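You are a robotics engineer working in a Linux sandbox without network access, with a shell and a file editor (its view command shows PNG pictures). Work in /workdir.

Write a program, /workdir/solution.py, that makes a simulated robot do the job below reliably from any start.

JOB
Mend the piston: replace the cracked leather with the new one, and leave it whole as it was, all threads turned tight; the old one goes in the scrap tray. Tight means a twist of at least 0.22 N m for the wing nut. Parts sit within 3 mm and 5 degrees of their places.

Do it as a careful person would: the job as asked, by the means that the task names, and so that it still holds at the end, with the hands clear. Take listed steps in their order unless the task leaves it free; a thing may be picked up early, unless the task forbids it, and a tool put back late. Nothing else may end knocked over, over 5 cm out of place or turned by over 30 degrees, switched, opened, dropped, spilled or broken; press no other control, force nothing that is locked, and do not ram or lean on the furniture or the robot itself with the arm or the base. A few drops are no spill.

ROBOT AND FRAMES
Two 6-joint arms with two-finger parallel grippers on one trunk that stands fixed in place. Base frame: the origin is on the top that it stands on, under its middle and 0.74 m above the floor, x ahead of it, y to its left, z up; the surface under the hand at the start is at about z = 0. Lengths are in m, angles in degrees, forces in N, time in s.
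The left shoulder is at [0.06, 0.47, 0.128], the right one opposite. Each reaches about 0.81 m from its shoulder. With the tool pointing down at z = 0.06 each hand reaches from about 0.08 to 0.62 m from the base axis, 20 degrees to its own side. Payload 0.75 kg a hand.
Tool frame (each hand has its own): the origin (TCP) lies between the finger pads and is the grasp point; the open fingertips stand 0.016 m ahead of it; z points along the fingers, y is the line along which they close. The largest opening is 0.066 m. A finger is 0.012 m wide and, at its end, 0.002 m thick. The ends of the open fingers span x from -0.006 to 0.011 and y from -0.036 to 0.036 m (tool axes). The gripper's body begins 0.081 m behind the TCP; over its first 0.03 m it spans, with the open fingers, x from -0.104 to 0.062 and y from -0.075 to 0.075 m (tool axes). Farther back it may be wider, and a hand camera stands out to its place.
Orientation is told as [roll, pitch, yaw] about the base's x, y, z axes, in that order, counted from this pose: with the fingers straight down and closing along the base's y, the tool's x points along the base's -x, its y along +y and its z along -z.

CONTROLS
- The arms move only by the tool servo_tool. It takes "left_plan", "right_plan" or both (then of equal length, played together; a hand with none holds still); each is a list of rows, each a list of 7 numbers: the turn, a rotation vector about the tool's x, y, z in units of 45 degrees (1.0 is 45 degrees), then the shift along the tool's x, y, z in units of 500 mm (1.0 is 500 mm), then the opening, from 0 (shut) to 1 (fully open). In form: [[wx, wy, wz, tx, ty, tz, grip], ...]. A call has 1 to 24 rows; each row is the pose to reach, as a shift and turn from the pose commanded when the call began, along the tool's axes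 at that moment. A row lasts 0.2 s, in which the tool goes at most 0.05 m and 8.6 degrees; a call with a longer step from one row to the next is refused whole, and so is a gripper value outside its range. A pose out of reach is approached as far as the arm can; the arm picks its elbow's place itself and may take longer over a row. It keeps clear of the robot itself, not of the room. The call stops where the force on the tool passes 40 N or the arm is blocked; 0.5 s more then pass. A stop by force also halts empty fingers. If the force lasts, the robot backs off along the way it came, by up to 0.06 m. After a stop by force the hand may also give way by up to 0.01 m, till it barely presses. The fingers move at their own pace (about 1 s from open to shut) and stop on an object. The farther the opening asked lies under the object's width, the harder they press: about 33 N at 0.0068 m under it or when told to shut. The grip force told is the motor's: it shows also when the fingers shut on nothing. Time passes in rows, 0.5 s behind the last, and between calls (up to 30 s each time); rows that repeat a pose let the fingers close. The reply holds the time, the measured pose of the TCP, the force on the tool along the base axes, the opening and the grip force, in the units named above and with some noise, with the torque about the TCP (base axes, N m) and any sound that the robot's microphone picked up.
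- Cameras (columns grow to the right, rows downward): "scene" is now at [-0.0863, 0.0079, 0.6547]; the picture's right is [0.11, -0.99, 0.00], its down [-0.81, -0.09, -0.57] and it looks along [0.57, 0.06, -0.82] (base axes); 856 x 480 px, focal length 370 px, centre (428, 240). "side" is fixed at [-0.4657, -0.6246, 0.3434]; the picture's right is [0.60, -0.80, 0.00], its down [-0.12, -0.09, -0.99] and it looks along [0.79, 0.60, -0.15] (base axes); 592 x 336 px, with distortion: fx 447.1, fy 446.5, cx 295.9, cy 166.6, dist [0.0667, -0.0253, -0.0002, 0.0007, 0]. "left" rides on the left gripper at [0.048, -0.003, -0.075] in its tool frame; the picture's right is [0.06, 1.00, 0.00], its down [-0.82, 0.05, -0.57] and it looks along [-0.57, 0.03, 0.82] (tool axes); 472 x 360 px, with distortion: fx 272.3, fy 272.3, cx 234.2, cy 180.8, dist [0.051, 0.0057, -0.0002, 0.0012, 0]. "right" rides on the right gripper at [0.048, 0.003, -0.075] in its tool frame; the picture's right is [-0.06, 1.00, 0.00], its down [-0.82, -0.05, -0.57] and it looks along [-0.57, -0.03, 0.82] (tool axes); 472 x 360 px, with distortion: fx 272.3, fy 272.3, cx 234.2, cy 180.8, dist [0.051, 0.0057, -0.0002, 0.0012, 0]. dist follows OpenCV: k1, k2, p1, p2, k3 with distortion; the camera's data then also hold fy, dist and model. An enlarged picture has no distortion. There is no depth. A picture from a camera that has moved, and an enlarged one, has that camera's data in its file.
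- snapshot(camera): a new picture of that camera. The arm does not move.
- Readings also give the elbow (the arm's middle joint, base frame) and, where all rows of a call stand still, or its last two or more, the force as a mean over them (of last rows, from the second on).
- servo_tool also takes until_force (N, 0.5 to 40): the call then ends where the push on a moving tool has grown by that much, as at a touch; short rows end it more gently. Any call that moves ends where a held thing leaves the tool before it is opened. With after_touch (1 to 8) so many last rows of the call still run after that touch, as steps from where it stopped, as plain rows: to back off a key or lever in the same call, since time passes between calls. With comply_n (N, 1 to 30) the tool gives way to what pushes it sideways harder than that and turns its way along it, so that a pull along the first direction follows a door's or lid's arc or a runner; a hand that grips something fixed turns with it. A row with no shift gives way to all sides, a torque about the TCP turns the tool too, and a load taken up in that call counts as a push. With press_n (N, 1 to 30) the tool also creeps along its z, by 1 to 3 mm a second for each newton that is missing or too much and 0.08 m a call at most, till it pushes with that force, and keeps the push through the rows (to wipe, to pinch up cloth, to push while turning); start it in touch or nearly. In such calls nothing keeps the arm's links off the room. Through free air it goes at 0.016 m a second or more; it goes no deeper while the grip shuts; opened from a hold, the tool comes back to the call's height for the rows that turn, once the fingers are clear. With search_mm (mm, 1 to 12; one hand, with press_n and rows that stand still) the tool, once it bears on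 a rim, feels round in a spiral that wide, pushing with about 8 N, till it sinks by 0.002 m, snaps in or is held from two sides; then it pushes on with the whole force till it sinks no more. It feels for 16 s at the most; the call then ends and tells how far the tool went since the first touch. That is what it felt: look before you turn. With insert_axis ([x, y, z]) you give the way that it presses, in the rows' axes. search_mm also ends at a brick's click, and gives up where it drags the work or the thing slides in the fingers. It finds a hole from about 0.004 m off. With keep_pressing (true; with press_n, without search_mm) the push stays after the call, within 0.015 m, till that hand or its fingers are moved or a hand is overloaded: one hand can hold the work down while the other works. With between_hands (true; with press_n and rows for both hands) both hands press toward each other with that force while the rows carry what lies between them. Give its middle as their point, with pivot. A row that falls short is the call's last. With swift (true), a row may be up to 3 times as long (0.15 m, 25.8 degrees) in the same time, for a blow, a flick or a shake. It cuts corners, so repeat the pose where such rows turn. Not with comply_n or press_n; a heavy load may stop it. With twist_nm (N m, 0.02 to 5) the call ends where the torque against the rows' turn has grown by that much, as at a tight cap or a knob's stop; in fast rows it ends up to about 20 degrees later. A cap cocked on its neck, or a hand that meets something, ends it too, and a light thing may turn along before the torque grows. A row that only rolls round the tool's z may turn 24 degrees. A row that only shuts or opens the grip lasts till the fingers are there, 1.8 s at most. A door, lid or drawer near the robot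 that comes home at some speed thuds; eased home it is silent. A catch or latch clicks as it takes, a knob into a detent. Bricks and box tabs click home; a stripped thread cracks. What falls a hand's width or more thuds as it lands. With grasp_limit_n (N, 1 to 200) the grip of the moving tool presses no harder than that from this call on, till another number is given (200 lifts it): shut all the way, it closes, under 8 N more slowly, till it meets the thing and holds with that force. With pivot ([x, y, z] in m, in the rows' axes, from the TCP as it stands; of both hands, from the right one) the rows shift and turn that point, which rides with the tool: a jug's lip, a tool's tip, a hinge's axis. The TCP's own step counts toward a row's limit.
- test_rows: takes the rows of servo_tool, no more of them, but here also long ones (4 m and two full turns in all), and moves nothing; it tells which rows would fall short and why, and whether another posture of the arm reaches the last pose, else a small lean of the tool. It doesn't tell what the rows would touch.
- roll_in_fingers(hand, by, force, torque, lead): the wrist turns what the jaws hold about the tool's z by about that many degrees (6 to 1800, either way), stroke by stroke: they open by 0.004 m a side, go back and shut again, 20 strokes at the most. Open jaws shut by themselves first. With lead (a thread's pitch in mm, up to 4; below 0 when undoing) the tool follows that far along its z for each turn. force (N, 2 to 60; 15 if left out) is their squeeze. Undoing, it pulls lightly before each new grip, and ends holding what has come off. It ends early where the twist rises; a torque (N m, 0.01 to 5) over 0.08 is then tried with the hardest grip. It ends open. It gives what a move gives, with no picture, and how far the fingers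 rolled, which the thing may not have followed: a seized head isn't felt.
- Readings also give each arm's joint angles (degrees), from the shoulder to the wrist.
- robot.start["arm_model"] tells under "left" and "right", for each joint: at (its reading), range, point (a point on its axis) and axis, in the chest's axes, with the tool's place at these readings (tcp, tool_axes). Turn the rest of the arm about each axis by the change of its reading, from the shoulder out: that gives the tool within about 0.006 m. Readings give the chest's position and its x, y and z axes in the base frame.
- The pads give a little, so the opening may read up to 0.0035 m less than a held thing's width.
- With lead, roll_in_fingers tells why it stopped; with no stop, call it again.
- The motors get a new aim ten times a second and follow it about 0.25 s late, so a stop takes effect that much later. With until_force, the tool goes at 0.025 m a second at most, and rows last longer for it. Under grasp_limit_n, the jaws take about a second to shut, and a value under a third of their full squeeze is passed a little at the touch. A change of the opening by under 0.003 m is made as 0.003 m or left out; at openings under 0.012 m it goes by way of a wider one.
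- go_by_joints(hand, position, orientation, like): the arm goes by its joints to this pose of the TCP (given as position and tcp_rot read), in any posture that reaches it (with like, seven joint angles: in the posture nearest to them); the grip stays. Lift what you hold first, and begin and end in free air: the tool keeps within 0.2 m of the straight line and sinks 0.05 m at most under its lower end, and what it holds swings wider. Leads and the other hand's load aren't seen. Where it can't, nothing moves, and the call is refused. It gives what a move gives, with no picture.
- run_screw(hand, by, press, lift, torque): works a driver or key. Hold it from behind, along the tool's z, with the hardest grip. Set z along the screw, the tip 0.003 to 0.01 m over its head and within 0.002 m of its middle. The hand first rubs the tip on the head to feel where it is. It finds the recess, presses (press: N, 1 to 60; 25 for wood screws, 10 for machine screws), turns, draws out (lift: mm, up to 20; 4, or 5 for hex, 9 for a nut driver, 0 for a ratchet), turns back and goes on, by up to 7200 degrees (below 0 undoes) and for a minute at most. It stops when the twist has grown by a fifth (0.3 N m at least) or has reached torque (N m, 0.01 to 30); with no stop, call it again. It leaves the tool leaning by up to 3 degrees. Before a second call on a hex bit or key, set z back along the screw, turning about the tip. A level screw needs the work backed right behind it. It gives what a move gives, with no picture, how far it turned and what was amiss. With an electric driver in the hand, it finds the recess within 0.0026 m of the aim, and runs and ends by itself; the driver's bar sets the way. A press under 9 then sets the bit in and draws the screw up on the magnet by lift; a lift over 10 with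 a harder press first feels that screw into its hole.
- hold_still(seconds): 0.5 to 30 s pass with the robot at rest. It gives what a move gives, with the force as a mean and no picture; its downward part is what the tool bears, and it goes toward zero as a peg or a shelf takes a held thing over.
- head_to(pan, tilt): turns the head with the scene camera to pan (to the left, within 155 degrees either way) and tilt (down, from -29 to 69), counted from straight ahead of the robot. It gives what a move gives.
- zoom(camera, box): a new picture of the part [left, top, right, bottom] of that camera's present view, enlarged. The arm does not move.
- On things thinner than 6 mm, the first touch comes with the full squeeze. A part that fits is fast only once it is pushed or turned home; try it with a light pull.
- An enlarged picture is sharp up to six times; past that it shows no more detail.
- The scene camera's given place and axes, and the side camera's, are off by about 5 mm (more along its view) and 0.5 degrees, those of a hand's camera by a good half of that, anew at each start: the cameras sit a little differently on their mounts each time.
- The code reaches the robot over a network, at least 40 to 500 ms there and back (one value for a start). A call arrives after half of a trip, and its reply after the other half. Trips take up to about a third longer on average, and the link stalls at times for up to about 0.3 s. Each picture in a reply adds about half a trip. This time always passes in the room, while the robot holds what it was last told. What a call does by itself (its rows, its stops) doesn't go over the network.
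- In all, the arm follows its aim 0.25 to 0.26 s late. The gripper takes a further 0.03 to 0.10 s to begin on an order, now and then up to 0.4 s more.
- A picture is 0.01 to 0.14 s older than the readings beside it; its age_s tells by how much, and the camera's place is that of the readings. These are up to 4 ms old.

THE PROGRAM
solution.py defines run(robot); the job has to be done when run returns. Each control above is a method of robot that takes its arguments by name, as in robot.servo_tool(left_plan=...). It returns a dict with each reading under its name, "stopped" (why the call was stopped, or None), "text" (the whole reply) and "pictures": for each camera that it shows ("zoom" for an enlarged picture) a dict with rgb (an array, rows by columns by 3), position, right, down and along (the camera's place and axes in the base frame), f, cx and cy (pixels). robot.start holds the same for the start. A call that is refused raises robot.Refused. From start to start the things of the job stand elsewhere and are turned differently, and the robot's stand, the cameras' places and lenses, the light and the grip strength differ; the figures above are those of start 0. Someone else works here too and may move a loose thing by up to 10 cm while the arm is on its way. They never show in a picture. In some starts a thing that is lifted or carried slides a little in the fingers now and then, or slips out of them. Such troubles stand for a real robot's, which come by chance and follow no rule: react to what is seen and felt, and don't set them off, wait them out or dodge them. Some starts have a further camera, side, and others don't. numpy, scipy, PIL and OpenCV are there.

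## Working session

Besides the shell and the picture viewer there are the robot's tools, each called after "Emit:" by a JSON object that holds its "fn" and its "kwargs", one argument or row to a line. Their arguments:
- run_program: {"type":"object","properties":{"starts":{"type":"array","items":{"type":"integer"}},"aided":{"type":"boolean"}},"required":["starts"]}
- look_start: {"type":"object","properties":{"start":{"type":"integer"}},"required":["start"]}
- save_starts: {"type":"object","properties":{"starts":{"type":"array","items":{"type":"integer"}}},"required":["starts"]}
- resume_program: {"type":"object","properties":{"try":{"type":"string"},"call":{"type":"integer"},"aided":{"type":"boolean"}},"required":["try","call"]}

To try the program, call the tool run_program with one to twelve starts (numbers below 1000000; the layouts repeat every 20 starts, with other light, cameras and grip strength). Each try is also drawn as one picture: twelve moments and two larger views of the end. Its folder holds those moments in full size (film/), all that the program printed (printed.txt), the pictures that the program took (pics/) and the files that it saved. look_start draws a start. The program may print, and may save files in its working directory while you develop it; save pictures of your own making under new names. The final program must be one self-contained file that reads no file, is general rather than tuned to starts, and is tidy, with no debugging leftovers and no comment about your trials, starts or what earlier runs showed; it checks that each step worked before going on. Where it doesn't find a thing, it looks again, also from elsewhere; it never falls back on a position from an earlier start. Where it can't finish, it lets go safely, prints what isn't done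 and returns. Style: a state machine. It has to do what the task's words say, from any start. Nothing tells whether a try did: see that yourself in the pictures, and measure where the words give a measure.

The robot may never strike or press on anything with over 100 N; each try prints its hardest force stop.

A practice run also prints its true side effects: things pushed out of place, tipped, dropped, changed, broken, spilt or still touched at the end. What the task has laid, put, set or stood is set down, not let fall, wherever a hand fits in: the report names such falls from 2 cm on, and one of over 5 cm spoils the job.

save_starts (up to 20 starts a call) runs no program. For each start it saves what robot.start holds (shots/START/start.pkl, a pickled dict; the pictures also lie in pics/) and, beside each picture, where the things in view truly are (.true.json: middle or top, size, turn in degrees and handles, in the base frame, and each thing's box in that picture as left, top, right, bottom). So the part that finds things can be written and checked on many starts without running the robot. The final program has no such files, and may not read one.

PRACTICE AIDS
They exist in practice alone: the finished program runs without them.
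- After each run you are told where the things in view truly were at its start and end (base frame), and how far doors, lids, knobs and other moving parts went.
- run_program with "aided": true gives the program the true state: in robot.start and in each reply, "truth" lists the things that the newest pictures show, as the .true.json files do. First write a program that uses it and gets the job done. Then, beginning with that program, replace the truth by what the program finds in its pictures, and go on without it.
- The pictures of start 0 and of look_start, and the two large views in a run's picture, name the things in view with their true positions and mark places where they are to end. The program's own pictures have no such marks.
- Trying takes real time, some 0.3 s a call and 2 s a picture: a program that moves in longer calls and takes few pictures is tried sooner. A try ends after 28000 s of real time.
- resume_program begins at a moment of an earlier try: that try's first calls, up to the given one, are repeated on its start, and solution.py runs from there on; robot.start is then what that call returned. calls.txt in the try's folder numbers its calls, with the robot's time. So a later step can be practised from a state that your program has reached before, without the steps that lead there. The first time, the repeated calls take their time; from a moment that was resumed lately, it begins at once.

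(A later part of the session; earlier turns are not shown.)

```bash
cd /workdir/dev; cat p2*.py p3*.py
```

```text
from p1_arm import *


# ---------------------------------------------------------------- shapes

def circle(centre, radius, count):
    """Points along a level circle, each with the edge's direction."""
    angle = (np.arange(count) + 0.5) * 2 * np.pi / count
    cos, sin, zero = np.cos(angle), np.sin(angle), np.zeros(count)
    return np.hstack([centre + radius * np.c_[cos, sin, zero], np.c_[-sin, cos, zero]])


def segment(a, b, spacing=1.5):
    """Points along a straight edge, each with the edge's direction."""
    a, b = np.array(a, float), np.array(b, float)
    count = max(1, round(norm(b - a) / spacing))
    return np.hstack([a + (np.arange(count)[:, None] + 0.5) / count * (b - a), np.tile((b - a) / norm(b - a), (count, 1))])


class Lathe:
    """An upright round solid from its profile of (radius, height) in millimetres.

    A corner with a third entry makes no clear edge in a picture.
    """

    def __init__(self, profile, spacing=1.5):
        corners = np.array([corner[:2] for corner in profile], float)
        self.spacing = spacing
        self.circles = [circle([0, 0, corner[1]], corner[0], max(16, round(2 * np.pi * corner[0] / spacing)))
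                        for corner in profile if len(corner) == 2 and corner[0] > 0]
        self.walls = [(a[0], a[1], b[1]) for a, b in zip(corners, corners[1:]) if a[0] == b[0] and b[1] > a[1]]
        self.section = np.zeros((1300, 320), np.uint8)
        cv2.fillPoly(self.section, [np.round(corners * 10 + [0, 10]).astype(np.int32)], 1)
        self.section = cv2.erode(self.section, np.ones((3, 3), np.uint8)).astype(bool)

    def edges(self, eye):
        bearing, lines = np.arctan2(eye[1], eye[0]), []
        for radius, low, high in self.walls:
            half = np.arccos(min(1.0, radius / max(norm(eye[:2]), 1e-6)))
            for angle in (bearing - half, bearing + half):
                foot = radius * np.array([np.cos(angle), np.sin(angle)])
                lines.append(segment([*foot, low], [*foot, high], self.spacing))
        return self.circles + lines

    def holds(self, p):
        rows = np.clip(p[..., 2] * 10 + 10.5, 0, self.section.shape[0] - 1).astype(int)
        columns = np.minimum(np.hypot(p[..., 0], p[..., 1]) * 10 + 0.5, self.section.shape[1] - 1).astype(int)
        return self.section[rows, columns]


class Slab:
    """A convex solid between two matching rings of corners, in millimetres."""

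    def __init__(self, face, back, drawn=None, spacing=1.5):
        face, back = np.array(face, float), np.array(back, float)
        count = len(face)
        corners = np.vstack([face, back])
        sides = [(i, (i + 1) % count, count + i) for i in range(count)] + [(0, 1, 2), (count, count + 1, count + 2)]
        normals = np.array([np.cross(corners[b] - corners[a], corners[c] - corners[a]) for a, b, c in sides])
        anchors = corners[[side[0] for side in sides]]
        normals *= (np.sign(np.sum((anchors - corners.mean(0)) * normals, 1)) / np.linalg.norm(normals, axis=1))[:, None]
        self.normals, self.depths = normals, np.sum(anchors * normals, 1)
        if drawn is None:
            drawn = [(s + i, s + (i + 1) % count) for s in (0, count) for i in range(count)] + [(i, count + i) for i in range(count)]
        self.lines = [segment(corners[a], corners[b], spacing) for a, b in drawn]

    def edges(self, eye):
        return self.lines

    def holds(self, p):
        return np.all(p @ self.normals.T < self.depths - 0.1, axis=-1)


class Raised:
    """A solid, lifted by so many millimetres."""

    def __init__(self, solid, height):
        self.solid, self.lift = solid, height * UP

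    def edges(self, eye):
        return [edge + np.r_[self.lift, 0, 0, 0] for edge in self.solid.edges(eye - self.lift)]

    def holds(self, p):
        return self.solid.holds(p - self.lift)


class Shape:
    """A thing made of solids, and of marks drawn on them. Its methods work in metres."""

    def __init__(self, solids, marks=()):
        self.solids, self.marks = solids, list(marks)

    def hides(self, points, eye):
        way = eye - points
        way /= np.linalg.norm(way, axis=1)[:, None]
        along = np.r_[np.arange(0.4, 12, 0.5), np.arange(12, 170, 1.2)]
        probes = points[:, None] / MM + along[:, None] * way[:, None]
        before_eye = along < np.linalg.norm(eye - points, axis=1)[:, None] / MM
        hidden = np.zeros(len(points), bool)
        for solid in self.solids:
            hidden |= (solid.holds(probes) & before_eye).any(1)
        return hidden

    def outline(self, pose, eye, others=()):
        """The edges that show from the eye, in the shape's frame: rows of point and direction."""
        own_eye = pose.into(eye)
        edges = np.vstack([edge for solid in self.solids for edge in solid.edges(own_eye / MM)] + self.marks)
        edges[:, :3] *= MM
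        edges = edges[~self.hides(edges[:, :3], own_eye)]
        for shape, at in others:
            edges = edges[~shape.hides(at.into(pose.out(edges[:, :3])), at.into(eye))]
        return edges


def placed(edges, pose):
    return np.hstack([pose.out(edges[:, :3]), edges[:, 3:] @ pose.R.T])


# ---------------------------------------------------------------- pictures

class View:
    """An undistorted picture with its camera's pose, and the matching of edges in it."""

    def __init__(self, picture, pose):
        self.rgb, self.f, self.pose = picture["rgb"], picture["f"], pose
        self.centre = np.array([picture["cx"], picture["cy"]]) - 0.5
        self.size = np.array(self.rgb.shape[1::-1])
        self.tensors, self.fields = {}, {}
        self.hand, self.screens = None, []

    def pixels(self, points):
        local = self.pose.into(points)
        return local[..., :2] / local[..., 2:] * self.f + self.centre

    def on_level(self, pixels, z):
        pixels = np.asarray(pixels, float)
        rays = np.concatenate([(pixels - self.centre) / self.f, np.ones_like(pixels[..., :1])], -1) @ self.pose.R.T
        return self.pose.p + rays * ((z - self.pose.p[2]) / rays[..., 2:])

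    def scale(self, point):
        """Pixels per metre at this point."""
        return self.f / self.pose.into(point)[2]

    def shows(self, pixels, margin=3):
        return np.all((pixels > margin) & (pixels < self.size - 1 - margin), axis=-1)

    def drawn(self, edges):
        """Where edges lie in the picture, and their normals there."""
        pixels = self.pixels(edges[..., :3])
        along = self.pixels(edges[..., :3] + 1e-4 * edges[..., 3:]) - pixels
        along /= np.linalg.norm(along, axis=-1, keepdims=True) + 1e-12
        return pixels, along[..., ::-1] * [-1, 1]

    def tensor(self, blur):
        """Per pixel: the gradient's strength squared, and its direction as a doubled angle."""
        if blur not in self.tensors:
            image = cv2.GaussianBlur(np.log(self.rgb.astype(np.float32) + 20), (0, 0), blur)
            gx, gy = (cv2.Sobel(image, cv2.CV_32F, *order) * (blur / 8) for order in ((1, 0), (0, 1)))
            self.tensors[blur] = np.dstack([(gx * gx + gy * gy).sum(2), (gx * gx - gy * gy).sum(2), (2 * gx * gy).sum(2)])
        return self.tensors[blur]

    def agreement(self, edges, span, blur=2.0):
        """How well the picture bears out the edges, for each shift of up to `span` pixels."""
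        pixels, normals = self.drawn(edges)
        if (blur, span) not in self.fields:
            power, cos, sin = np.moveaxis(self.tensor(blur), -1, 0)
            self.fields = {(blur, span): [np.pad(part / (power + 0.03 ** 2), 2 * span) for part in (cos, sin)]}
        cos, sin = self.fields[blur, span]
        total = np.zeros((2 * span + 1,) * 2, np.float32)
        near = self.shows(pixels, -span + 1)
        for (u, v), (a, b) in zip(np.round(pixels[near]).astype(int) + span, normals[near].astype(np.float32)):
            window = np.s_[v:v + 2 * span + 1, u:u + 2 * span + 1]
            total += cos[window] * (a * a - b * b) + sin[window] * (2 * a * b)
        return total / max(len(edges), 1)

    def best_shift(self, edges, span, blur=2.0):
        total = self.agreement(edges, span, blur)
        v, u = np.unravel_index(total.argmax(), total.shape)
        return float(total[v, u]), np.array([u, v]) - span

    def nearest_edges(self, pixels, normals, span):
        """For each pixel, the distance along its normal to the likeliest edge, and whether there is one."""
        steps = np.arange(-span - 0.5, span + 0.51, 0.5)
        probes = (pixels[:, None] + steps[:, None] * normals[:, None]).astype(np.float32)
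        power, cos, sin = np.moveaxis(cv2.remap(self.tensor(1.0), probes[..., 0], probes[..., 1], cv2.INTER_LINEAR), -1, 0)
        a, b = normals[:, :1], normals[:, 1:]
        across = 0.5 * (power + cos * (a * a - b * b) + sin * 2 * a * b)
        height = np.sqrt(np.maximum(across, 0))
        left, middle, right = height[:, :-2], height[:, 1:-1], height[:, 2:]
        peak = (middle >= left) & (middle > right) & (middle > 0.018) & (across > 0.85 * power)[:, 1:-1]
        merit = peak * np.minimum(middle, 0.12) ** 0.5 * np.exp(-(steps[1:-1] / span) ** 2)
        rows, best = np.arange(len(pixels)), merit.argmax(1)
        bend = np.minimum(left - 2 * middle + right, -1e-9)[rows, best]
        distance = steps[best + 1] + 0.25 * np.clip((left - right)[rows, best] / bend, -1, 1)
        return distance, (merit.max(1) > 0) & self.shows(pixels)

    def fit(self, edges_at, start, spread, spans=(6, 4, 3, 2, 2), lead=0.0):
        """Fits the parameters of `edges_at` to the picture; they are expected within `spread` of zero.

        `lead` shifts the first search in the picture. Gives the parameters and, for each
        edge point in view, whether the picture bears it out.
        """
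        x, spread = np.array(start, float), np.array(spread, float)
        for span in spans:
            pixels, normals = self.drawn(edges_at(x))
            distance, found = self.nearest_edges(pixels + lead, normals, span)
            target = pixels + lead + distance[:, None] * normals
            lead = 0.0
            for _ in range(4):
                pixels = self.pixels(edges_at(x)[:, :3])
                miss = np.sum((target - pixels) * normals, 1)
                slopes = np.transpose([np.sum((self.pixels(edges_at(x + 0.01 * d)[:, :3]) - pixels) * normals, 1) / 0.01
                                       for d in np.diag(spread)])
                scale = max(span / 4, 1.5 * np.median(np.abs(miss[found])) if found.any() else 0)
                weighted = slopes.T * (found / (1 + (miss / scale) ** 2) / 2.0 ** 2)
                x += spread * np.linalg.solve(weighted @ slopes + np.eye(len(x)), weighted @ miss - x / spread)
        pixels, normals = self.drawn(edges_at(x))
        distance, found = self.nearest_edges(pixels, normals, 2)
        return x, (found & (np.abs(distance) < 1.5))[self.shows(pixels)]
from p2_shapes import *


# ---------------------------------------------------------------- the things of the job
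# Shapes are in millimetres, upright, with their origin under their middle.

def wing(side):
    corners = [(11, 3), (23.8, 10.4), (26.9, 24.1), (20, 27.8), (10.4, 15.5)]
    return Slab([(-3, side * r, z) for r, z in corners], [(3, side * r, z) for r, z in corners],
                drawn=[(s + i, s + i + 1) for s in (0, 5) for i in range(4)] + [(1, 6), (2, 7), (3, 8)])


def finger(side, gap):
    def section(back):
        far, near = -2.1 - 0.36 * back, 8.05 + 0.17 * back
        inner, outer = gap / 2 + 0.1 * back, gap / 2 + 1.3 + 0.54 * back
        return [(x, side * y, 16 - back) for x, y in ((far, inner), (near, inner), (near, outer), (far, outer))]
    return section


def fingers(gap):
    return Shape([Slab(finger(side, gap / MM)(0), finger(side, gap / MM)(45), drawn=[]) for side in (-1, 1)])


def fingertip_edges(side, gap):
    tip, back = finger(side, gap / MM)(0), finger(side, gap / MM)(14)
    edges = np.vstack([segment(tip[0], tip[1], 0.5), segment(tip[0], back[0], 0.8), segment(tip[2], back[2], 0.8)])
    return edges * [MM, MM, MM, 1, 1, 1]


def rectangle(x, y, z):
    return [(-x, -y, z), (x, -y, z), (x, y, z), (-x, y, z)]


def frame(x, y, z, spacing):
    corners = rectangle(x, y, z)
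    return [segment(a, b, spacing) for a, b in zip(corners, corners[1:] + corners[:1])]


SOFT = "soft"
SCREWS = [circle([x, y, 31], 4.08, 20) for x, y, _ in rectangle(28, 48, 0)]
BLOCK_TOP = Slab(rectangle(39.3, 59.3, 29.1), rectangle(39.3, 59.3, 0), drawn=[(0, 1), (1, 2), (2, 3), (3, 0)], spacing=6)
BLOCK = Shape([BLOCK_TOP], SCREWS)
ROD = Shape([Lathe([(0, 30), (11, 30, SOFT), (11, 46, SOFT), (20, 54, SOFT), (24, 54), (24, 62), (6, 62, SOFT),
                    (6, 116, SOFT), (3.8, 120), (0, 120)], 2.0)])
CUP = Shape([Lathe([(6.7, 0), (24, 0, SOFT), (27.8, 4), (28, 17.4), (27.5, 18, SOFT), (26.3, 18), (24.3, 6),
                    (22.5, 4, SOFT), (6.7, 4)])])
SPREADER = Shape([Lathe([(6.6, 0), (21.2, 0, SOFT), (22, 0.8), (22, 4.2), (21.2, 5), (13, 5), (13, 25.2), (12.2, 26), (6.6, 26)])])
WEIGHT = Shape([Lathe([(6.6, 0), (19.2, 0, SOFT), (20, 0.8), (20, 13.2), (19.2, 14), (6.6, 14)])])
HUB = Shape([Lathe([(6.25, 0), (11.7, 0, SOFT), (12.5, 0.8), (12.5, 15.2), (11.7, 16), (6.25, 16)], 1.2)])
NUT = Shape(HUB.solids + [wing(-1), wing(1)])
TRAY = Shape([], frame(69, 54, 25, 4) + frame(64, 49, 25, 4))
LEAFLET_SLOPE = 54 * DEG
LEAFLET = Shape([], [segment(*ends, 12) for ends in (((0, -210, 0), (0, 210, 0)), ((0, -210, 0), (190, -210, 262)),
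                                                     ((0, 210, 0), (190, 210, 262)), ((190, -210, 262), (190, 210, 262)))])

ROD_TIP = 0.120         # the rod's top
THREAD_TOP = 0.116      # the nut's underside where it leaves the thread
NUT_HEIGHTS = (0.106, 0.1093, 0.1127, 0.116)
PITCH = 1.75 * MM
TIGHT = 0.55            # N m as read at the wrist: the twist asked for, with room for friction and noise
TRAY_FLOOR = 0.004


class Part:
    """A loose part of the piston. Measures are given in millimetres.

    seat: its underside's height on the rod; width: what the fingers close on;
    grip: the fingertips' height over its underside; opening: the jaws' opening beside the rod.
    """

    def __init__(self, name, shape, seat, radius, height, width, grip, opening):
        self.name, self.shape = name, shape
        self.seat, self.radius, self.height, self.width, self.grip, self.opening = (
            np.array([seat, radius, height, width, grip, opening]) * MM)
        self.pose = None        # where it stands, while it is neither on the rod nor in a hand
        self.handled = False

    def grasp(self, at, yaw, lean=0.0):
        """The hand's pose for taking the part where it stands."""
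        pinch = at.p + (self.grip + 6 * MM + 8 * MM * np.sin(abs(lean))) * UP
        return pointing_down(pinch, yaw, lean) * Pose([0, 0, 6 * MM - TIP])
```

```bash
cd /workdir/dev; cat p4*.py p5*.py
```

```text
from p3_things import *


# ---------------------------------------------------------------- seeing

def zoom(robot, camera, local, radius):
    """An enlarged picture of a ball around a point, given in the camera's frame."""
    plain = robot.start["pictures"][camera]
    size = np.array(plain["rgb"].shape[1::-1])
    half = size / 2 * np.clip(2 * plain["f"] * radius / local[2] / size[1], 1 / 6, 1)
    middle = np.clip(local[:2] / local[2] * plain["f"] + [plain["cx"], plain["cy"]], half, size - half)
    box = np.round(np.r_[middle - half, middle + half]).astype(int)
    return robot.zoom(camera=camera, box=box.tolist())["pictures"]["zoom"]


def hand_view(arm, centre, radius):
    """The hand camera's view of a ball around this point of the bench."""
    picture = zoom(arm.robot, arm.side, (arm.pose * arm.mount).into(centre), radius)
    read_tool = camera_pose(picture) * arm.read_mount.inverse()
    hand = arm.pose * arm.forward(arm.q)[0].moved(arm.rounding).inverse() * read_tool
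    view = View(picture, hand * arm.mount)
    view.hand = hand
    view.screens = [(fingers(arm.gap), hand)] + ([(arm.load.shape, hand * arm.held)] if arm.load else [])
    return view


def nudged(pose, x):
    return pose.moved(x[:3], x[3:6])


def matches(view, shape, guesses, reach, screens, blur=2.0):
    """Slides each guess by up to `reach` on its level to where the picture agrees most; best first."""
    guesses = [guess for guess in guesses if view.scale(guess.p) > 0 and view.shows(view.pixels(guess.p), -40)]
    span = int(reach * np.median([view.scale(guess.p) for guess in guesses])) + 1 if guesses else 0
    found = []
    for guess in guesses:
        edges = placed(shape.outline(guess, view.pose.p, screens), guess)
        if len(edges) > 40:
            score, shift = view.best_shift(edges, span, blur)
            middle = edges[:, :3].mean(0)
            found.append((score, guess.moved(view.on_level(view.pixels(middle) + shift, middle[2]) - middle)))
    return sorted(found, key=lambda match: -match[0])


def refine(view, shape, pose, spread, screens):
    """Fits the shape's pose to the picture. Gives it, and the share of its edges that are borne out."""
    x, borne = np.zeros(6), []
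    for spans in ((5, 4, 3), (3, 2, 2)):
        edges = shape.outline(nudged(pose, x), view.pose.p, screens)
        if len(edges) < 40:
            return pose, 0.0
        x, borne = view.fit(lambda x: placed(edges, nudged(pose, x)), x, spread, spans)
    return nudged(pose, x), float(np.sum(borne) / len(edges))


def spread_of(across, height, tilt, yaw):
    return np.r_[across * MM, across * MM, height * MM, tilt * DEG, tilt * DEG, yaw * DEG]


def turned(pose, step, whole=180):
    return [pose.moved(rotation=angle * DEG * UP) for angle in np.arange(0, whole, step)]


def around(pose, step, count):
    """Poses on a level grid, `count` steps to each side."""
    steps = np.arange(-count, count + 1) * step
    return [pose.moved([x, y, 0]) for x in steps for y in steps]


def find_standing(view, shape, guesses, reach, screens, spread):
    """The pose of a round part or of the nut, standing near one of the guesses."""
    best = (None, 0.0)
    for _, pose in matches(view, HUB if shape is NUT else shape, guesses, reach, screens)[:3]:
        closer = matches(view, shape, turned(pose, 6) if shape is NUT else [pose], 3 * MM, screens, 1.5)
        if closer:
            best = max(best, refine(view, shape, closer[0][1], spread, screens), key=lambda fit: fit[1])
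    return best


def find_held(view, shape, held):
    """The pose of a part between the fingers, which may have slid or tipped since it was at `held`."""
    pinch, screens = Pose([0, 0, TIP - 6 * MM]), view.screens[:1]
    guesses = [view.hand * pinch.moved([0, 0, slide * MM], [0, tip * DEG, 0]) * pinch.inverse() * held
               for slide in (-3, 0, 3, 6) for tip in (-16, -8, 0, 8, 16)]
    fits = [refine(view, shape, pose, spread_of(3, 3, 3, 6), screens) for _, pose in matches(view, shape, guesses, 6 * MM, screens)[:4]]
    pose, borne = max(fits, key=lambda fit: fit[1], default=(view.hand * held, 0.0))
    return view.hand.inverse() * pose, borne


def fit_fingertips(view, gap):
    """Where the camera truly sits on the hand: its shift from where it was thought to."""
    tips = [placed(fingertip_edges(side, gap), view.hand) for side in (-1, 1)]
    lead = np.vstack([np.tile(view.best_shift(tip, 32, 1.5)[1], (len(tip), 1)) for tip in tips])
    edges = np.vstack(tips)
    x, borne = view.fit(lambda x: edges - np.r_[view.hand.R @ x, 0, 0, 0], np.zeros(3), [10 * MM] * 3, (4, 3, 2), lead)
    return x, borne.mean()


def piston_members(piston, stack):
    return [(BLOCK, piston), (ROD, piston)] + [(shape, piston * at) for shape, at in stack]


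def piston_edges(view, piston, stack):
    """The edges of the block and of all that stands on it, in the piston's frame."""
    members = piston_members(piston, stack)
    edges = [placed(shape.outline(at, view.pose.p, members[:i] + members[i + 1:] + view.screens), piston.inverse() * at)
             for i, (shape, at) in enumerate(members)]
    return edges[0], np.vstack(edges[1:])


def fit_piston(view, piston, stack, wide=False):
    """The piston's pose as this view has it, and which of its edges are borne out.

    `stack` lists (shape, pose on the piston). A wide search allows for an arm that is not calibrated.
    """
    block, tall = piston_edges(view, piston, stack)
    x, spread = np.zeros(6), spread_of(4, 4, 0.7, 0.7)
    if wide:
        spread = spread_of(40, 40, 4, 4)
        tries = [np.r_[share * (view.pose.p - piston.p), yaw * DEG * UP]
                 for yaw in range(-10, 11, 2) for share in (-0.06, -0.03, 0, 0.03, 0.06)]
        found = [view.best_shift(placed(block, nudged(piston, t)), 90) for t in tries]
        best = int(np.argmax([score for score, _ in found]))
        x, _ = view.fit(lambda x: placed(block, nudged(piston, x)), tries[best], spread, (8, 6, 4, 3), found[best][1])
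    top = tall[tall[:, 2] > tall[:, 2].max(initial=0) - 20 * MM]
    shifts = [view.best_shift(placed(edges, nudged(piston, x)), span, 1.5)[1] for edges, span in ((block, 10), (top, 30 if wide else 10))]
    edges = np.vstack([block, tall])
    share = np.clip((edges[:, 2:3] - 30 * MM) / (90 * MM), 0, 1)
    x, borne = view.fit(lambda x: placed(edges, nudged(piston, x)), x, spread, (4, 3, 2, 2), (1 - share) * shifts[0] + share * shifts[1])
    return nudged(piston, x), borne


def support(borne):
    """How strongly a picture speaks for a set of edges."""
    return int(borne.sum()) - int((~borne).sum())


def warmth(rgb):
    """How far a colour leans to orange."""
    return np.log((rgb[..., 0] + 8.0) / (rgb[..., 2] + 8.0))


def is_orange(view, cup):
    """Tells the new leather from the old, by its rim against what lies around it."""
    def colours(radius, z):
        u, v = np.clip(np.round(view.pixels(cup.out(circle([0, 0, z], radius, 60)[:, :3] * MM))), 0, view.size - 1).astype(int).T
        return warmth(view.rgb[v, u])
    return np.median(colours(26.9, 18)) - np.percentile(colours(45, 0), 25) > 0.35


def red_patches(view):
    """Guesses of the tray's pose, from patches of red on the table; largest first."""
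    red, green, blue = np.moveaxis(np.log(cv2.blur(view.rgb, (3, 3)) + 8.0), -1, 0)
    redness = (red - green) - 1.3 * np.maximum(green - blue - np.median(green - blue), 0)
    count, labels, stats, _ = cv2.connectedComponentsWithStats((redness - np.median(red - green) > 0.4).astype(np.uint8))
    guesses = []
    for label in 1 + np.argsort(-stats[1:, cv2.CC_STAT_AREA])[:4]:
        points = view.on_level(np.argwhere(labels == label)[:, ::-1], 0.014)[:, :2]
        middle, sides, _ = cv2.minAreaRect(points.astype(np.float32))
        if 0.05 < min(sides) and max(sides) < 0.22:
            guesses.append(upright([*middle, 0]))
    return guesses
from p4_see import *


# ---------------------------------------------------------------- the bench

HOVER = 0.045           # how far over a grasp the hand waits and looks
OVER_ROD = 0.17         # the hand's height for looking at the piston


class Obstacle:
    """A box with rounded corners, or a cylinder, that reaches from below up to `top`."""

    def __init__(self, pose, top, radius=0.0, half=(0.0, 0.0)):
        self.pose, self.top, self.radius, self.half = pose, top, radius, np.array(half)

    def distance(self, points):
        local = self.pose.into(points)
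        beside = np.linalg.norm(np.maximum(np.abs(local[..., :2]) - self.half, 0), axis=-1) - self.radius
        above = local[..., 2] - self.top
        return np.where((beside > 0) & (above > 0), np.hypot(beside, above), np.maximum(beside, above))


def hull(arm, gap):
    """Points on the outside of the hand and of its load, in the tool's frame."""
    points = [(x, y, z) for x in np.linspace(-104, 62, 15) for y in np.linspace(-75, 75, 14) for z in (-81, -111)]
    points += [corner for side in (-1, 1) for back in range(0, 61, 10) for corner in finger(side, gap / MM)(back)]
    points = np.array(points) * MM
    if arm.load:
        points = np.vstack([points] + [arm.held.out(circle([0, 0, 0], r, 12)[:, :3]) for r in (arm.load.radius, 6 * MM)])
    return points


def table_grid(step, near=0.05, far=0.56, side=0.45):
    return [upright([x, y, 0]) for x in np.arange(near, far, step) for y in np.arange(-side, side + step / 2, step)]


class Bench:
    """Where things are, and where a hand can go among them."""

    def __init__(self, shoulders):
        self.old = Part("cracked leather", CUP, 62, 28, 18, 55, 5, 66)
        self.new = Part("new leather", CUP, 62, 28, 18, 55, 5, 66)
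        self.spreader = Part("spreader", SPREADER, 66, 22, 26, 25.3, 12, 38)
        self.weight = Part("weight", WEIGHT, 92, 20, 14, 39.2, 3, 60)
        self.nut = Part("wing nut", NUT, 106, 27, 28, 23.2, 3.5, 66)
        self.mended = [self.new, self.spreader, self.weight, self.nut]
        self.parts = [self.old] + self.mended
        self.stack = [self.old, self.spreader, self.weight, self.nut]
        self.nut_height = self.nut.seat
        self.piston = self.tray = self.leaflet = None
        self.robot = [Obstacle(upright([x, 0, 0]), top, radius)
                      for x, top, radius in ((0, 0.075, 0.05), (0, 0.14, 0.035), (-0.03, 0.25, 0.03))]
        self.robot += [Obstacle(upright([*shoulder[:2], 0]), top, radius)
                       for shoulder in shoulders for top, radius in ((0.02, 0.12), (0.085, 0.072), (0.17, 0.05))]

    def on_rod(self, z):
        return self.piston.moved(z * UP)

    def stacked(self, stack=None, nut_height=None):
        """The stack's shapes with their poses on the piston; the nut counts by its hub."""
        return [(HUB, upright((nut_height or self.nut_height) * UP)) if part is self.nut else (part.shape, upright(part.seat * UP))
                for part in (self.stack if stack is None else stack)]

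    def in_tray(self, pose):
        return pose is not None and np.all(np.abs(self.tray.into(pose.p)) < [0.05, 0.035, 0.012])

    def obstacles(self, but=None):
        things = list(self.robot)
        if self.piston:
            things += [Obstacle(self.piston, 0.031, half=(0.04, 0.06)), Obstacle(self.piston, 0.062, 0.024),
                       Obstacle(self.piston, ROD_TIP, 0.006)]
            things += [Obstacle(self.piston, part.seat + part.height + 0.01 * (part is self.nut), part.radius) for part in self.stack]
        if self.tray:
            things += [Obstacle(self.tray * Pose([*at, 0]), 0.025, half=half) for side in (-1, 1)
                       for at, half in (((side * 0.067, 0), (0.003, 0.055)), ((0, side * 0.052), (0.07, 0.003)))]
        if self.leaflet:
            things.append(Obstacle(self.leaflet * Pose([0.095, 0, 0.131], turn([0, -LEAFLET_SLOPE, 0])), 0.005, half=(0.165, 0.215)))
        return things + [Obstacle(part.pose, part.height, part.radius) for part in self.parts if part.pose and part is not but]

    def clearance(self, points, but=None):
        """The least distance to any obstacle, taken over the points' last axis."""
        return np.min([thing.distance(points).min(-1) for thing in self.obstacles(but)], axis=0)

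    def stance(self, arm, hands, gap, but=None):
        """Of these poses of the hand, the best one that it can come down to, or None."""
        points, best = hull(arm, gap), (0.0, None)
        for hand in hands:
            above, roll = hand.moved(HOVER * UP), abs(arm.roll_at(hand))
            if min(arm.spare(hand), arm.spare(above)) < 0 or roll > 155 * DEG:
                continue
            clear = self.clearance(np.vstack([hand.out(points), hand.towards(above, 0.5).out(points), above.out(points)]), but)
            merit = 1 + min(clear, 0.022) - 0.0015 * roll ** 2 - 0.025 * hand.lean
            if clear > 3 * MM and merit > best[0]:
                best = (merit, hand)
        return best[1]

    def stance_to_take(self, arm, part, at, leans=(0, 10, 18, 26)):
        yaws = at.yaw + np.array([-90, 90]) * DEG if part is self.nut else np.arange(0, 360, 15) * DEG
        hands = [part.grasp(at, yaw, lean * DEG) for yaw in yaws for lean in leans]
        return self.stance(arm, hands, min(OPEN, part.width + 0.026), part)

    def stance_to_put(self, arm, places):
        hands = [at * arm.held.inverse() for place in places for at in turned(place, 15, 360)]
        return self.stance(arm, hands, min(OPEN, arm.load.width + 0.016), arm.load)

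    def free_spot(self, arm, taker):
        """The hand's pose for setting its load down where the taker can pick it up again."""
        part, spots = arm.load, table_grid(0.015, near=0.09, far=0.48, side=0.36)
        centres = np.array([spot.p for spot in spots])
        room = self.clearance(centres[:, None] + 0.012 * UP, part) - part.radius
        room[np.all(np.abs(self.tray.into(centres)[:, :2]) < [0.07, 0.055], axis=1)] = 0
        aside = centres - self.piston.p
        sight_line = np.r_[self.piston.p[:2] + [0.09, 0], 0]
        behind = (aside @ sight_line > 0) & (np.abs(np.cross(aside, sight_line)[:, 2]) < 0.06 * norm(sight_line))
        reaches = np.array([np.linalg.norm((centres - one.shoulder)[:, :2], axis=1) for one in (arm, taker)])
        cost = (np.linalg.norm(aside, axis=1) * 0.5 + 3 * np.maximum(0.05 - room, 0) + 0.05 * behind
                + 2 * np.maximum(reaches - 0.53, 0).sum(0) + 2 * np.maximum(0.27 - reaches, 0).sum(0))
        usable = np.flatnonzero((room > 0.018) & (reaches.max(0) < 0.67))
        for index in usable[np.argsort(cost[usable])][:80]:
            hand = self.stance_to_put(arm, [spots[index]])
            if hand and self.stance_to_take(taker, part, upright(centres[index], (hand * arm.held).yaw)):
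                return hand
        raise Trouble(f"there is no free place for the {part.name}")

    def travel(self, arm, goal, but=None):
        """Takes the hand to the goal, no higher than it has to go to keep clear of things."""
        start, points = arm.pose, hull(arm, arm.gap)
        rolls = [arm.roll_at(start) + 2 * np.pi * round((arm.q[5] - arm.roll_at(start)) / (2 * np.pi)), arm.roll_at(goal)]
        swing = rolls[1] - rolls[0] + wrap(arm.bearing(goal.out(arm.wrist)) - arm.bearing(start.out(arm.wrist)))
        length = norm((goal.p - start.p)[:2])
        shares = np.linspace(0, 1, int(max(length / 0.025, abs(swing) / (7 * DEG))) + 2)
        unswung = Pose(goal.p, turn(-swing * UP) @ goal.R)
        way = [start.towards(unswung, share).moved(rotation=share * swing * UP) for share in shares]
        heights = []
        for pose in way:
            options = [arm.within_reach(pose.at_height(z)) for z in np.arange(pose.p[2], max(0.22, pose.p[2] + MM), 0.008)]
            clear = self.clearance(np.array([option.out(points) for option in options]), but)
            heights.append(options[np.argmax(np.minimum(clear, 0.014))].p[2])
        fall = np.abs(shares[:, None] - shares) * length
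        heights = np.max(np.array(heights) - 1.2 * np.maximum(fall - 0.026, 0), axis=1)
        arm.move(*[arm.within_reach(pose.at_height(z)) for pose, z in zip(way, heights)], goal)
```

```bash
cd /workdir/dev; cat p6*.py | head -420
```

```text
from p5_bench import *


# ---------------------------------------------------------------- looking the bench over

class Lookout:
    """Finds things with the head's camera and enters them on the bench."""

    def __init__(self, robot, bench):
        self.robot, self.bench = robot, bench
        self.fix = Pose()       # from where the camera is told to be to where it is
        self.aim = self.whole = None

    def face(self, pan, tilt):
        if self.aim != (pan, tilt):
            self.robot.head_to(pan=pan, tilt=tilt)
            self.aim = (pan, tilt)
        self.whole = self.view_of(self.robot.snapshot(camera="scene")["pictures"]["scene"])

    def view_of(self, picture):
        view = View(picture, self.fix * camera_pose(picture))
        view.screens = piston_members(self.bench.piston, self.bench.stacked()) if self.bench.piston else []
        return view

    def close_up(self, centre, radius):
        return self.view_of(zoom(self.robot, "scene", self.whole.pose.into(centre), radius))

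    def survey(self, carried):
        """Looks for everything that is not in a hand, from other sides too if something is missing."""
        bench = self.bench
        wanted = None
        for pan, tilt in ((0, 55), (32, 50), (-32, 50), (0, 67)):
            self.face(pan, tilt)
            if wanted is None and (bench.piston or self.find_piston()):
                self.read_stack(carried)
                wanted = [part for part in bench.parts if part not in bench.stack + carried]
                bench.tray = bench.leaflet = None
            if wanted is not None:
                bench.tray = bench.tray or self.find_tray()
                bench.leaflet = bench.leaflet or self.find_leaflet()
                wanted = self.find_parts(wanted)
                if bench.tray and not wanted:
                    return
        missing = ["piston"] if wanted is None else [part.name for part in wanted] + ["scrap tray"] * (not bench.tray)
        raise Trouble("not found: " + ", ".join(missing))

    def find_piston(self):
        bench, wide = self.bench, self.close_up([0.27, 0, 0.03], 0.26)
        round_parts = Shape([Raised(solid, at.p[2] / MM) for shape, at in [(ROD, Pose())] + bench.stacked() for solid in shape.solids])
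        for _, guess in matches(wide, round_parts, table_grid(0.06, near=0.1, far=0.5, side=0.36), 0.04, [], 1.5)[:4]:
            view = self.close_up(guess.p + 0.05 * UP, 0.085)
            for _, block in matches(view, BLOCK, turned(guess.moved(rotation=-90 * DEG * UP), 3), 0.012, [(round_parts, guess)])[:1]:
                seen, borne = fit_piston(view, block, bench.stacked(), wide=True)
                if borne.mean() > 0.5:
                    bench.piston = upright([*seen.p[:2], 0], seen.yaw)
                    self.fix = Pose(bench.piston.p - seen.p) * self.fix
                    self.face(*self.aim)
                    return True
        return False

    def read_stack(self, carried):
        """Settles whether a part that went missing is on the rod."""
        bench = self.bench
        lost = [part for part in bench.parts if part not in bench.stack + carried and not part.pose and part.handled]
        if lost:
            view = self.close_up(bench.on_rod(0.08).p, 0.07)
            view.screens = []
            options = [(bench.stack + extra, height) for extra in [[]] + [[part] for part in lost]
                       for height in (NUT_HEIGHTS if bench.nut in bench.stack + extra else [bench.nut_height])]
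            bench.stack, bench.nut_height = max(options, key=lambda option: support(fit_piston(view, bench.piston, bench.stacked(*option))[1]))
            self.face(*self.aim)

    def find_tray(self):
        for guess in red_patches(self.whole):
            view = self.close_up(guess.p, 0.11)
            for _, pose in matches(view, TRAY, turned(guess, 3), 0.03, view.screens)[:1]:
                pose, borne = refine(view, TRAY, pose, spread_of(10, 1, 0.3, 5), view.screens)
                if borne > 0.35:
                    return upright([*pose.p[:2], 0], pose.yaw)
        return None

    def find_leaflet(self):
        guesses = [pose.moved(rotation=yaw * DEG * UP) for pose in table_grid(0.1, near=0.25, far=0.7) for yaw in range(-45, 46, 3)]
        for score, pose in matches(self.whole, LEAFLET, guesses, 0.07, [])[:1]:
            if score > 0.4:
                return refine(self.whole, LEAFLET, pose, spread_of(20, 1, 0.2, 3), [])[0]
        return None

    def find_parts(self, wanted):
        """Finds these parts, first where they last stood. Gives those that are still missing."""
        missing = [part for part in wanted if not (part.pose and self.confirm(part, part.pose))]
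        for part in missing:
            part.pose = None
        wide = self.close_up([0.25, 0.25 * np.tan(self.aim[0] * DEG), 0], 0.26) if missing else None
        for part in missing:
            found = matches(wide, HUB if part.shape is NUT else part.shape, table_grid(0.06), 0.04, wide.screens, 1.2)
            tried = [other.pose for other in self.bench.parts if other.pose]
            for _, guess in found:
                if len(tried) < 8 and all(norm((guess.p - pose.p)[:2]) > 0.025 for pose in tried):
                    tried.append(guess)
                    if self.confirm(part, guess):
                        break
        return [part for part in missing if not part.pose]

    def confirm(self, part, guess):
        view = self.close_up(guess.p + 0.01 * UP, 0.05)
        pose, borne = find_standing(view, part.shape, [guess], 0.015, view.screens, spread_of(10, 1.5, 1, 5))
        if borne < 0.5 or (part.shape is CUP and is_orange(view, pose) != (part is self.bench.new)):
            return False
        part.pose = upright(pose.p, pose.yaw)
        return True


# ---------------------------------------------------------------- the job

class Job:
    """The state machine. Each state is a method that gives the next state, or None at the end."""

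    MAX_TROUBLES = 14

    def __init__(self, robot):
        self.left, self.right = self.arms = [Arm(robot, side) for side in ("left", "right")]
        self.bench = Bench([arm.shoulder for arm in self.arms])
        self.lookout = Lookout(robot, self.bench)
        self.tight = False
        self.troubles = 0

    def run(self):
        state = self.survey
        while state:
            try:
                state = state()
            except (Trouble, self.left.robot.Refused) as trouble:
                print("Trouble:", trouble)
                self.troubles += 1
                if state == self.give_up:
                    break
                state = self.recover if self.troubles <= self.MAX_TROUBLES else self.give_up
        print("Not done: " + "; ".join(self.undone()) if self.undone() else "The piston is mended.")

    def undone(self):
        bench = self.bench
        items = [f"the {part.name} is not on the piston" for part in bench.mended if part not in bench.stack]
        items += ["the cracked leather is not in the tray"] * (not (bench.tray and bench.in_tray(bench.old.pose)))
        return items + ["the wing nut is not tight"] * (not self.tight)

    # states

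    def survey(self):
        for arm in self.arms:
            self.rest(arm)
        self.lookout.survey([arm.load for arm in self.arms if arm.load])
        return self.decide

    def decide(self):
        bench = self.bench
        if any(arm.load for arm in self.arms):
            return self.deliver
        if bench.stack != bench.mended[:len(bench.stack)]:
            return self.unscrew if bench.stack[-1] is bench.nut else self.take_off
        if bench.stack != bench.mended or not bench.in_tray(bench.old.pose):
            return self.fetch
        return self.inspect if self.tight else self.tighten

    def deliver(self):
        bench, arm = self.bench, self.carrier()
        if arm.load is bench.old:
            return self.scrap if bench.stance_to_put(arm, self.tray_places()) else self.park
        due = bench.stack + [arm.load] == bench.mended[:len(bench.stack) + 1]
        return self.fit if due and arm is self.left else self.park

    def unscrew(self):
        bench, arm = self.bench, self.left
        self.tight = False
        self.grip_nut(-60 * DEG)
        for stroke in range(24):
            angle = 90 * DEG - arm.q[5]
            arm.roll(angle, PITCH * angle / (2 * np.pi))
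            bench.nut_height += PITCH * angle / (2 * np.pi)
            if bench.nut_height > THREAD_TOP + 0.25 * MM and self.nut_lifts():
                self.lift_off(bench.nut)
                return self.deliver
            self.regrip_nut(-np.pi, look=stroke == 0)
        raise Trouble("the wing nut does not come off")

    def take_off(self):
        bench, arm = self.bench, self.left
        part = bench.stack[-1]
        grasp = part.grasp(bench.on_rod(part.seat), self.yaw_at_piston())
        self.over_piston(grasp.yaw)
        arm.jaws(part.opening)
        self.reach(arm, grasp.at_height(ROD_TIP + TIP + 0.004))
        self.reach(arm, grasp)
        self.close_on(arm, part)
        self.lift_off(part)
        return self.deliver

    def park(self):
        bench, arm = self.bench, self.carrier()
        part = arm.load
        self.look_in_hand(arm)
        taker = self.left if part is not bench.old else self.right if arm is self.left else self.left
        self.set_down(arm, bench.free_spot(arm, taker))
        return self.decide

    def scrap(self):
        bench, arm = self.bench, self.carrier()
        self.look_in_hand(arm)
        hand = bench.stance_to_put(arm, self.tray_places())
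        if not hand:
            raise Trouble("the tray is out of reach")
        place = bench.tray.inverse() * hand
        bench.travel(arm, arm.within_reach(hand.moved(0.09 * UP)))
        view = hand_view(arm, bench.tray.p, 0.12)
        guesses = [bench.tray.moved(z * MM * UP, yaw * DEG * UP) for z in (-6, 0, 6) for yaw in (-4, -2, 0, 2, 4)]
        fits = [refine(view, TRAY, pose, spread_of(10, 5, 1, 3), view.screens) for _, pose in matches(view, TRAY, guesses, 0.025, view.screens)[:3]]
        tray, borne = max(fits, key=lambda fit: fit[1], default=(None, 0.0))
        if borne < 0.35:
            raise Trouble("the tray is not where it was")
        arm.shift += bench.tray.p - tray.p
        self.set_down(arm, bench.tray * place)
        return self.survey

    def fetch(self):
        bench = self.bench
        part = bench.old if not bench.in_tray(bench.old.pose) else bench.mended[len(bench.stack)]
        arms = self.arms[::-1] if part is bench.old and bench.tray.p[1] < 0.05 else self.arms
        arm = next((arm for arm in arms if bench.stance_to_take(arm, part, part.pose)), None)
        if not arm:
            raise Trouble(f"no hand can get at the {part.name}")
        self.make_ready(arm)
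        arm.jaws(min(OPEN, part.width + 0.026))
        grasp = self.home_in(arm, part)
        self.reach(arm, grasp.moved((part.height - part.grip + 0.004) * UP), across=1.2 * MM)
        self.reach(arm, grasp, across=1.5 * MM)
        self.close_on(arm, part)
        self.take(arm, part, part.pose)
        arm.move(arm.within_reach(arm.pose.moved(HOVER * UP)))
        self.look_in_hand(arm)
        return self.deliver

    def fit(self):
        bench, arm = self.bench, self.left
        part = arm.load
        seat = THREAD_TOP if part is bench.nut else part.seat
        at = self.lined_up(part)
        for nudge in ((0, 0), (0, 0), (2, 0), (-2, 0), (0, 2), (0, -2)):
            self.aim_at_rod(at)
            hand = at.moved([*np.array(nudge) * MM, 0]) * arm.held.inverse()
            self.reach(arm, hand.moved((ROD_TIP + 0.005) * UP), across=0.5 * MM)
            arm.press(hand.moved((ROD_TIP - 0.011) * UP))
            if (arm.pose * arm.held).p[2] < ROD_TIP - (1.7 if part is bench.nut else 5) * MM:
                break
            arm.move(arm.pose.moved(0.014 * UP), step=0.01)
        else:
            raise Trouble(f"the {part.name} does not go on the rod")
        if part is bench.nut:
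            arm.load, bench.nut_height = None, THREAD_TOP
            bench.stack.append(part)
            return self.screw_down
        for _ in range(3):
            if arm.press(hand.moved((seat - 0.004) * UP), step=0.007) < 0.0065:
                break
        else:
            raise Trouble(f"the {part.name} sticks on the rod")
        arm.release(part.opening)
        bench.stack.append(part)
        arm.move(arm.pose.at_height(ROD_TIP + TIP + 0.012), step=0.015)
        self.over_piston(arm.pose.yaw)
        return self.decide

    def tighten(self):
        self.grip_nut(60 * DEG)
        return self.screw_down

    def screw_down(self):
        bench, arm = self.bench, self.left
        for stroke in range(26):
            before = arm.q[5]
            angle = -90 * DEG - before
            near = bench.nut_height < bench.nut.seat + PITCH
            stopped = arm.roll(angle, PITCH * angle / (2 * np.pi), (11 if near else 22) * DEG, twist_nm=0.2)
            bench.nut_height = max(bench.nut.seat, bench.nut_height + PITCH * (arm.q[5] - before) / (2 * np.pi))
            if stopped or arm.torque[2] > 0.25:
                return self.pull_tight
            self.regrip_nut(np.pi, look=stroke in (1, 13, 19))
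        raise Trouble("the wing nut does not seat")

    def pull_tight(self):
        arm, readings = self.left, [0.0]
        while arm.q[5] > -165 * DEG and min(readings[-2:]) < TIGHT:
            arm.roll(0.0 if readings[-1] >= TIGHT else -2.5 * DEG, rest=2)
            readings.append(arm.torque[2])
        self.tight = min(readings[-2:]) >= TIGHT
        arm.send([arm.q])
        arm.release()
        arm.move(arm.within_reach(arm.pose.at_height(OVER_ROD)), step=0.015)
        if not self.tight:
            raise Trouble("the wing nut is not tight yet")
        return self.decide

    def inspect(self):
        bench = self.bench
        self.over_piston(self.yaw_at_piston())
        if self.see_nut().p[2] > bench.nut.seat + 2 * MM:
            print("The wing nut is tight before it is down.")
            self.troubles += 1
            return self.unscrew if self.troubles <= self.MAX_TROUBLES else self.give_up
        self.survey()
        return self.decide if self.undone() else None

    def recover(self):
        """Gets both hands free and clear of things; a part that is still held stays in the hand."""
        for arm in self.arms:
            if arm.grip == 0:
                arm.jaws(0)
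                if not (arm.load and arm.grips(arm.load)):
                    arm.release(min(OPEN, arm.gap + 0.012) if arm.gap > 0.01 else 0.03)
            self.withdraw(arm)
        return self.survey

    def give_up(self):
        for arm in self.arms:
            self.withdraw(arm)
            if arm.load and arm.grips(arm.load):
                self.set_down(arm, self.bench.free_spot(arm, arm))
            arm.release()
            self.rest(arm)

    # getting about

    def carrier(self):
        return self.left if self.left.load else self.right

    def rest(self, arm):
        home = pointing_down([arm.shoulder[0] + 0.24, arm.shoulder[1], 0.22])
        if norm(arm.pose.p - home.p) > 0.02:
            self.withdraw(arm)
            if not self.bench.piston and arm.pose.p[0] > home.p[0]:
                home = home.at_height(arm.pose.p[2])
            self.bench.travel(arm, home.at_height(max(home.p[2], 0.3 * (not self.bench.piston))))

    def withdraw(self, arm):
        """Rises straight up, off the rod or from among the things on the table."""
        pose, piston = arm.pose, self.bench.piston
        on_rod = piston and norm((pose.p - piston.p)[:2]) < 0.03
        height = ROD_TIP + TIP + 0.025 if on_rod else 0.065
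        if pose.p[2] < height - 0.005:
            arm.move(arm.within_reach(pose.at_height(height)), step=0.012, free=False)

    def make_ready(self, arm):
        """Sends the other arm out of the way and, the first time, calibrates this one."""
        self.rest(self.right if arm is self.left else self.left)
        if not arm.calibrated:
            self.calibrate(arm)

    def reach(self, arm, goal, across=0.8 * MM):
        arm.move(goal, step=0.015)
        arm.settle(goal, across)
        if norm(arm.pose.p - goal.p) > 3.5 * MM:
            raise Trouble(f"the {arm.side} hand does not get to its place")

    def yaw_at_piston(self):
        return self.left.bearing(self.bench.piston.p) + 60 * DEG

    def over_piston(self, yaw):
        arm = self.left
        self.make_ready(arm)
        self.bench.travel(arm, arm.within_reach(pointing_down(self.bench.on_rod(OVER_ROD).p, yaw)))
        if arm.grip < 1:
            arm.jaws(OPEN)
        self.sight(arm)

    # looking with the hands' cameras

    def calibrate(self, arm):
        """Learns how the camera sits on the hand, and how the hand truly stands to the piston."""
        piston = self.bench.piston
        arm.jaws(OPEN)
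        for back, height in ((0.05, 0.21), (0.09, 0.2), (0.02, 0.22)):
            yaw = arm.bearing(piston.p)
            self.bench.travel(arm, arm.within_reach(pointing_down(upright(piston.p, yaw).out([-back, 0, height]), yaw)))
            arm.mount = arm.read_mount
            shift, borne = fit_fingertips(hand_view(arm, arm.pose.out([0, 0, 0.01]), 0.034), arm.gap)
            if borne > 0.5:
                arm.mount = arm.mount.moved(shift)
            if self.try_sight(arm, wide=True) and borne > 0.5:
                break
        else:
            raise Trouble(f"the {arm.side} hand's camera does not show the piston")
        self.sight(arm)
        if arm is self.left:
            self.centre_camera(arm)
        arm.calibrated = True

    def centre_camera(self, arm):
        """Two sights with only the wrist turned between them tell where its axis lies for the camera."""
        piston = self.bench.piston
        self.bench.travel(arm, arm.within_reach(pointing_down(self.bench.on_rod(OVER_ROD).p, arm.bearing(piston.p) + 75 * DEG)))
        self.sight(arm)
        first = arm.pose.R
        arm.roll(-150 * DEG)
        error = self.sight(arm)
        slip = np.linalg.lstsq((arm.pose.R - first)[:2, :2], np.c_[error[:2], error[3:5]], rcond=None)[0]
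        offset = Pose([*slip[:, 0], 0], turn([*slip[:, 1], 0]))
        arm.mount = offset * arm.mount
        arm.correct(arm.pose.error_to(arm.pose * offset.inverse()))

    def try_sight(self, arm, wide=False):
        """Corrects the arm by a look at the piston. Gives the error that was found, or None."""
        bench = self.bench
        view = hand_view(arm, bench.on_rod(0.06).p, 0.11 if wide else 0.075)
        seen, borne = fit_piston(view, bench.piston, bench.stacked(), wide)
        if len(borne) < 60 or borne.mean() < 0.5:
            return None
        error = view.hand.error_to(bench.piston * seen.inverse() * view.hand)
        arm.correct(error)
        return list(error)

    def sight(self, arm):
```

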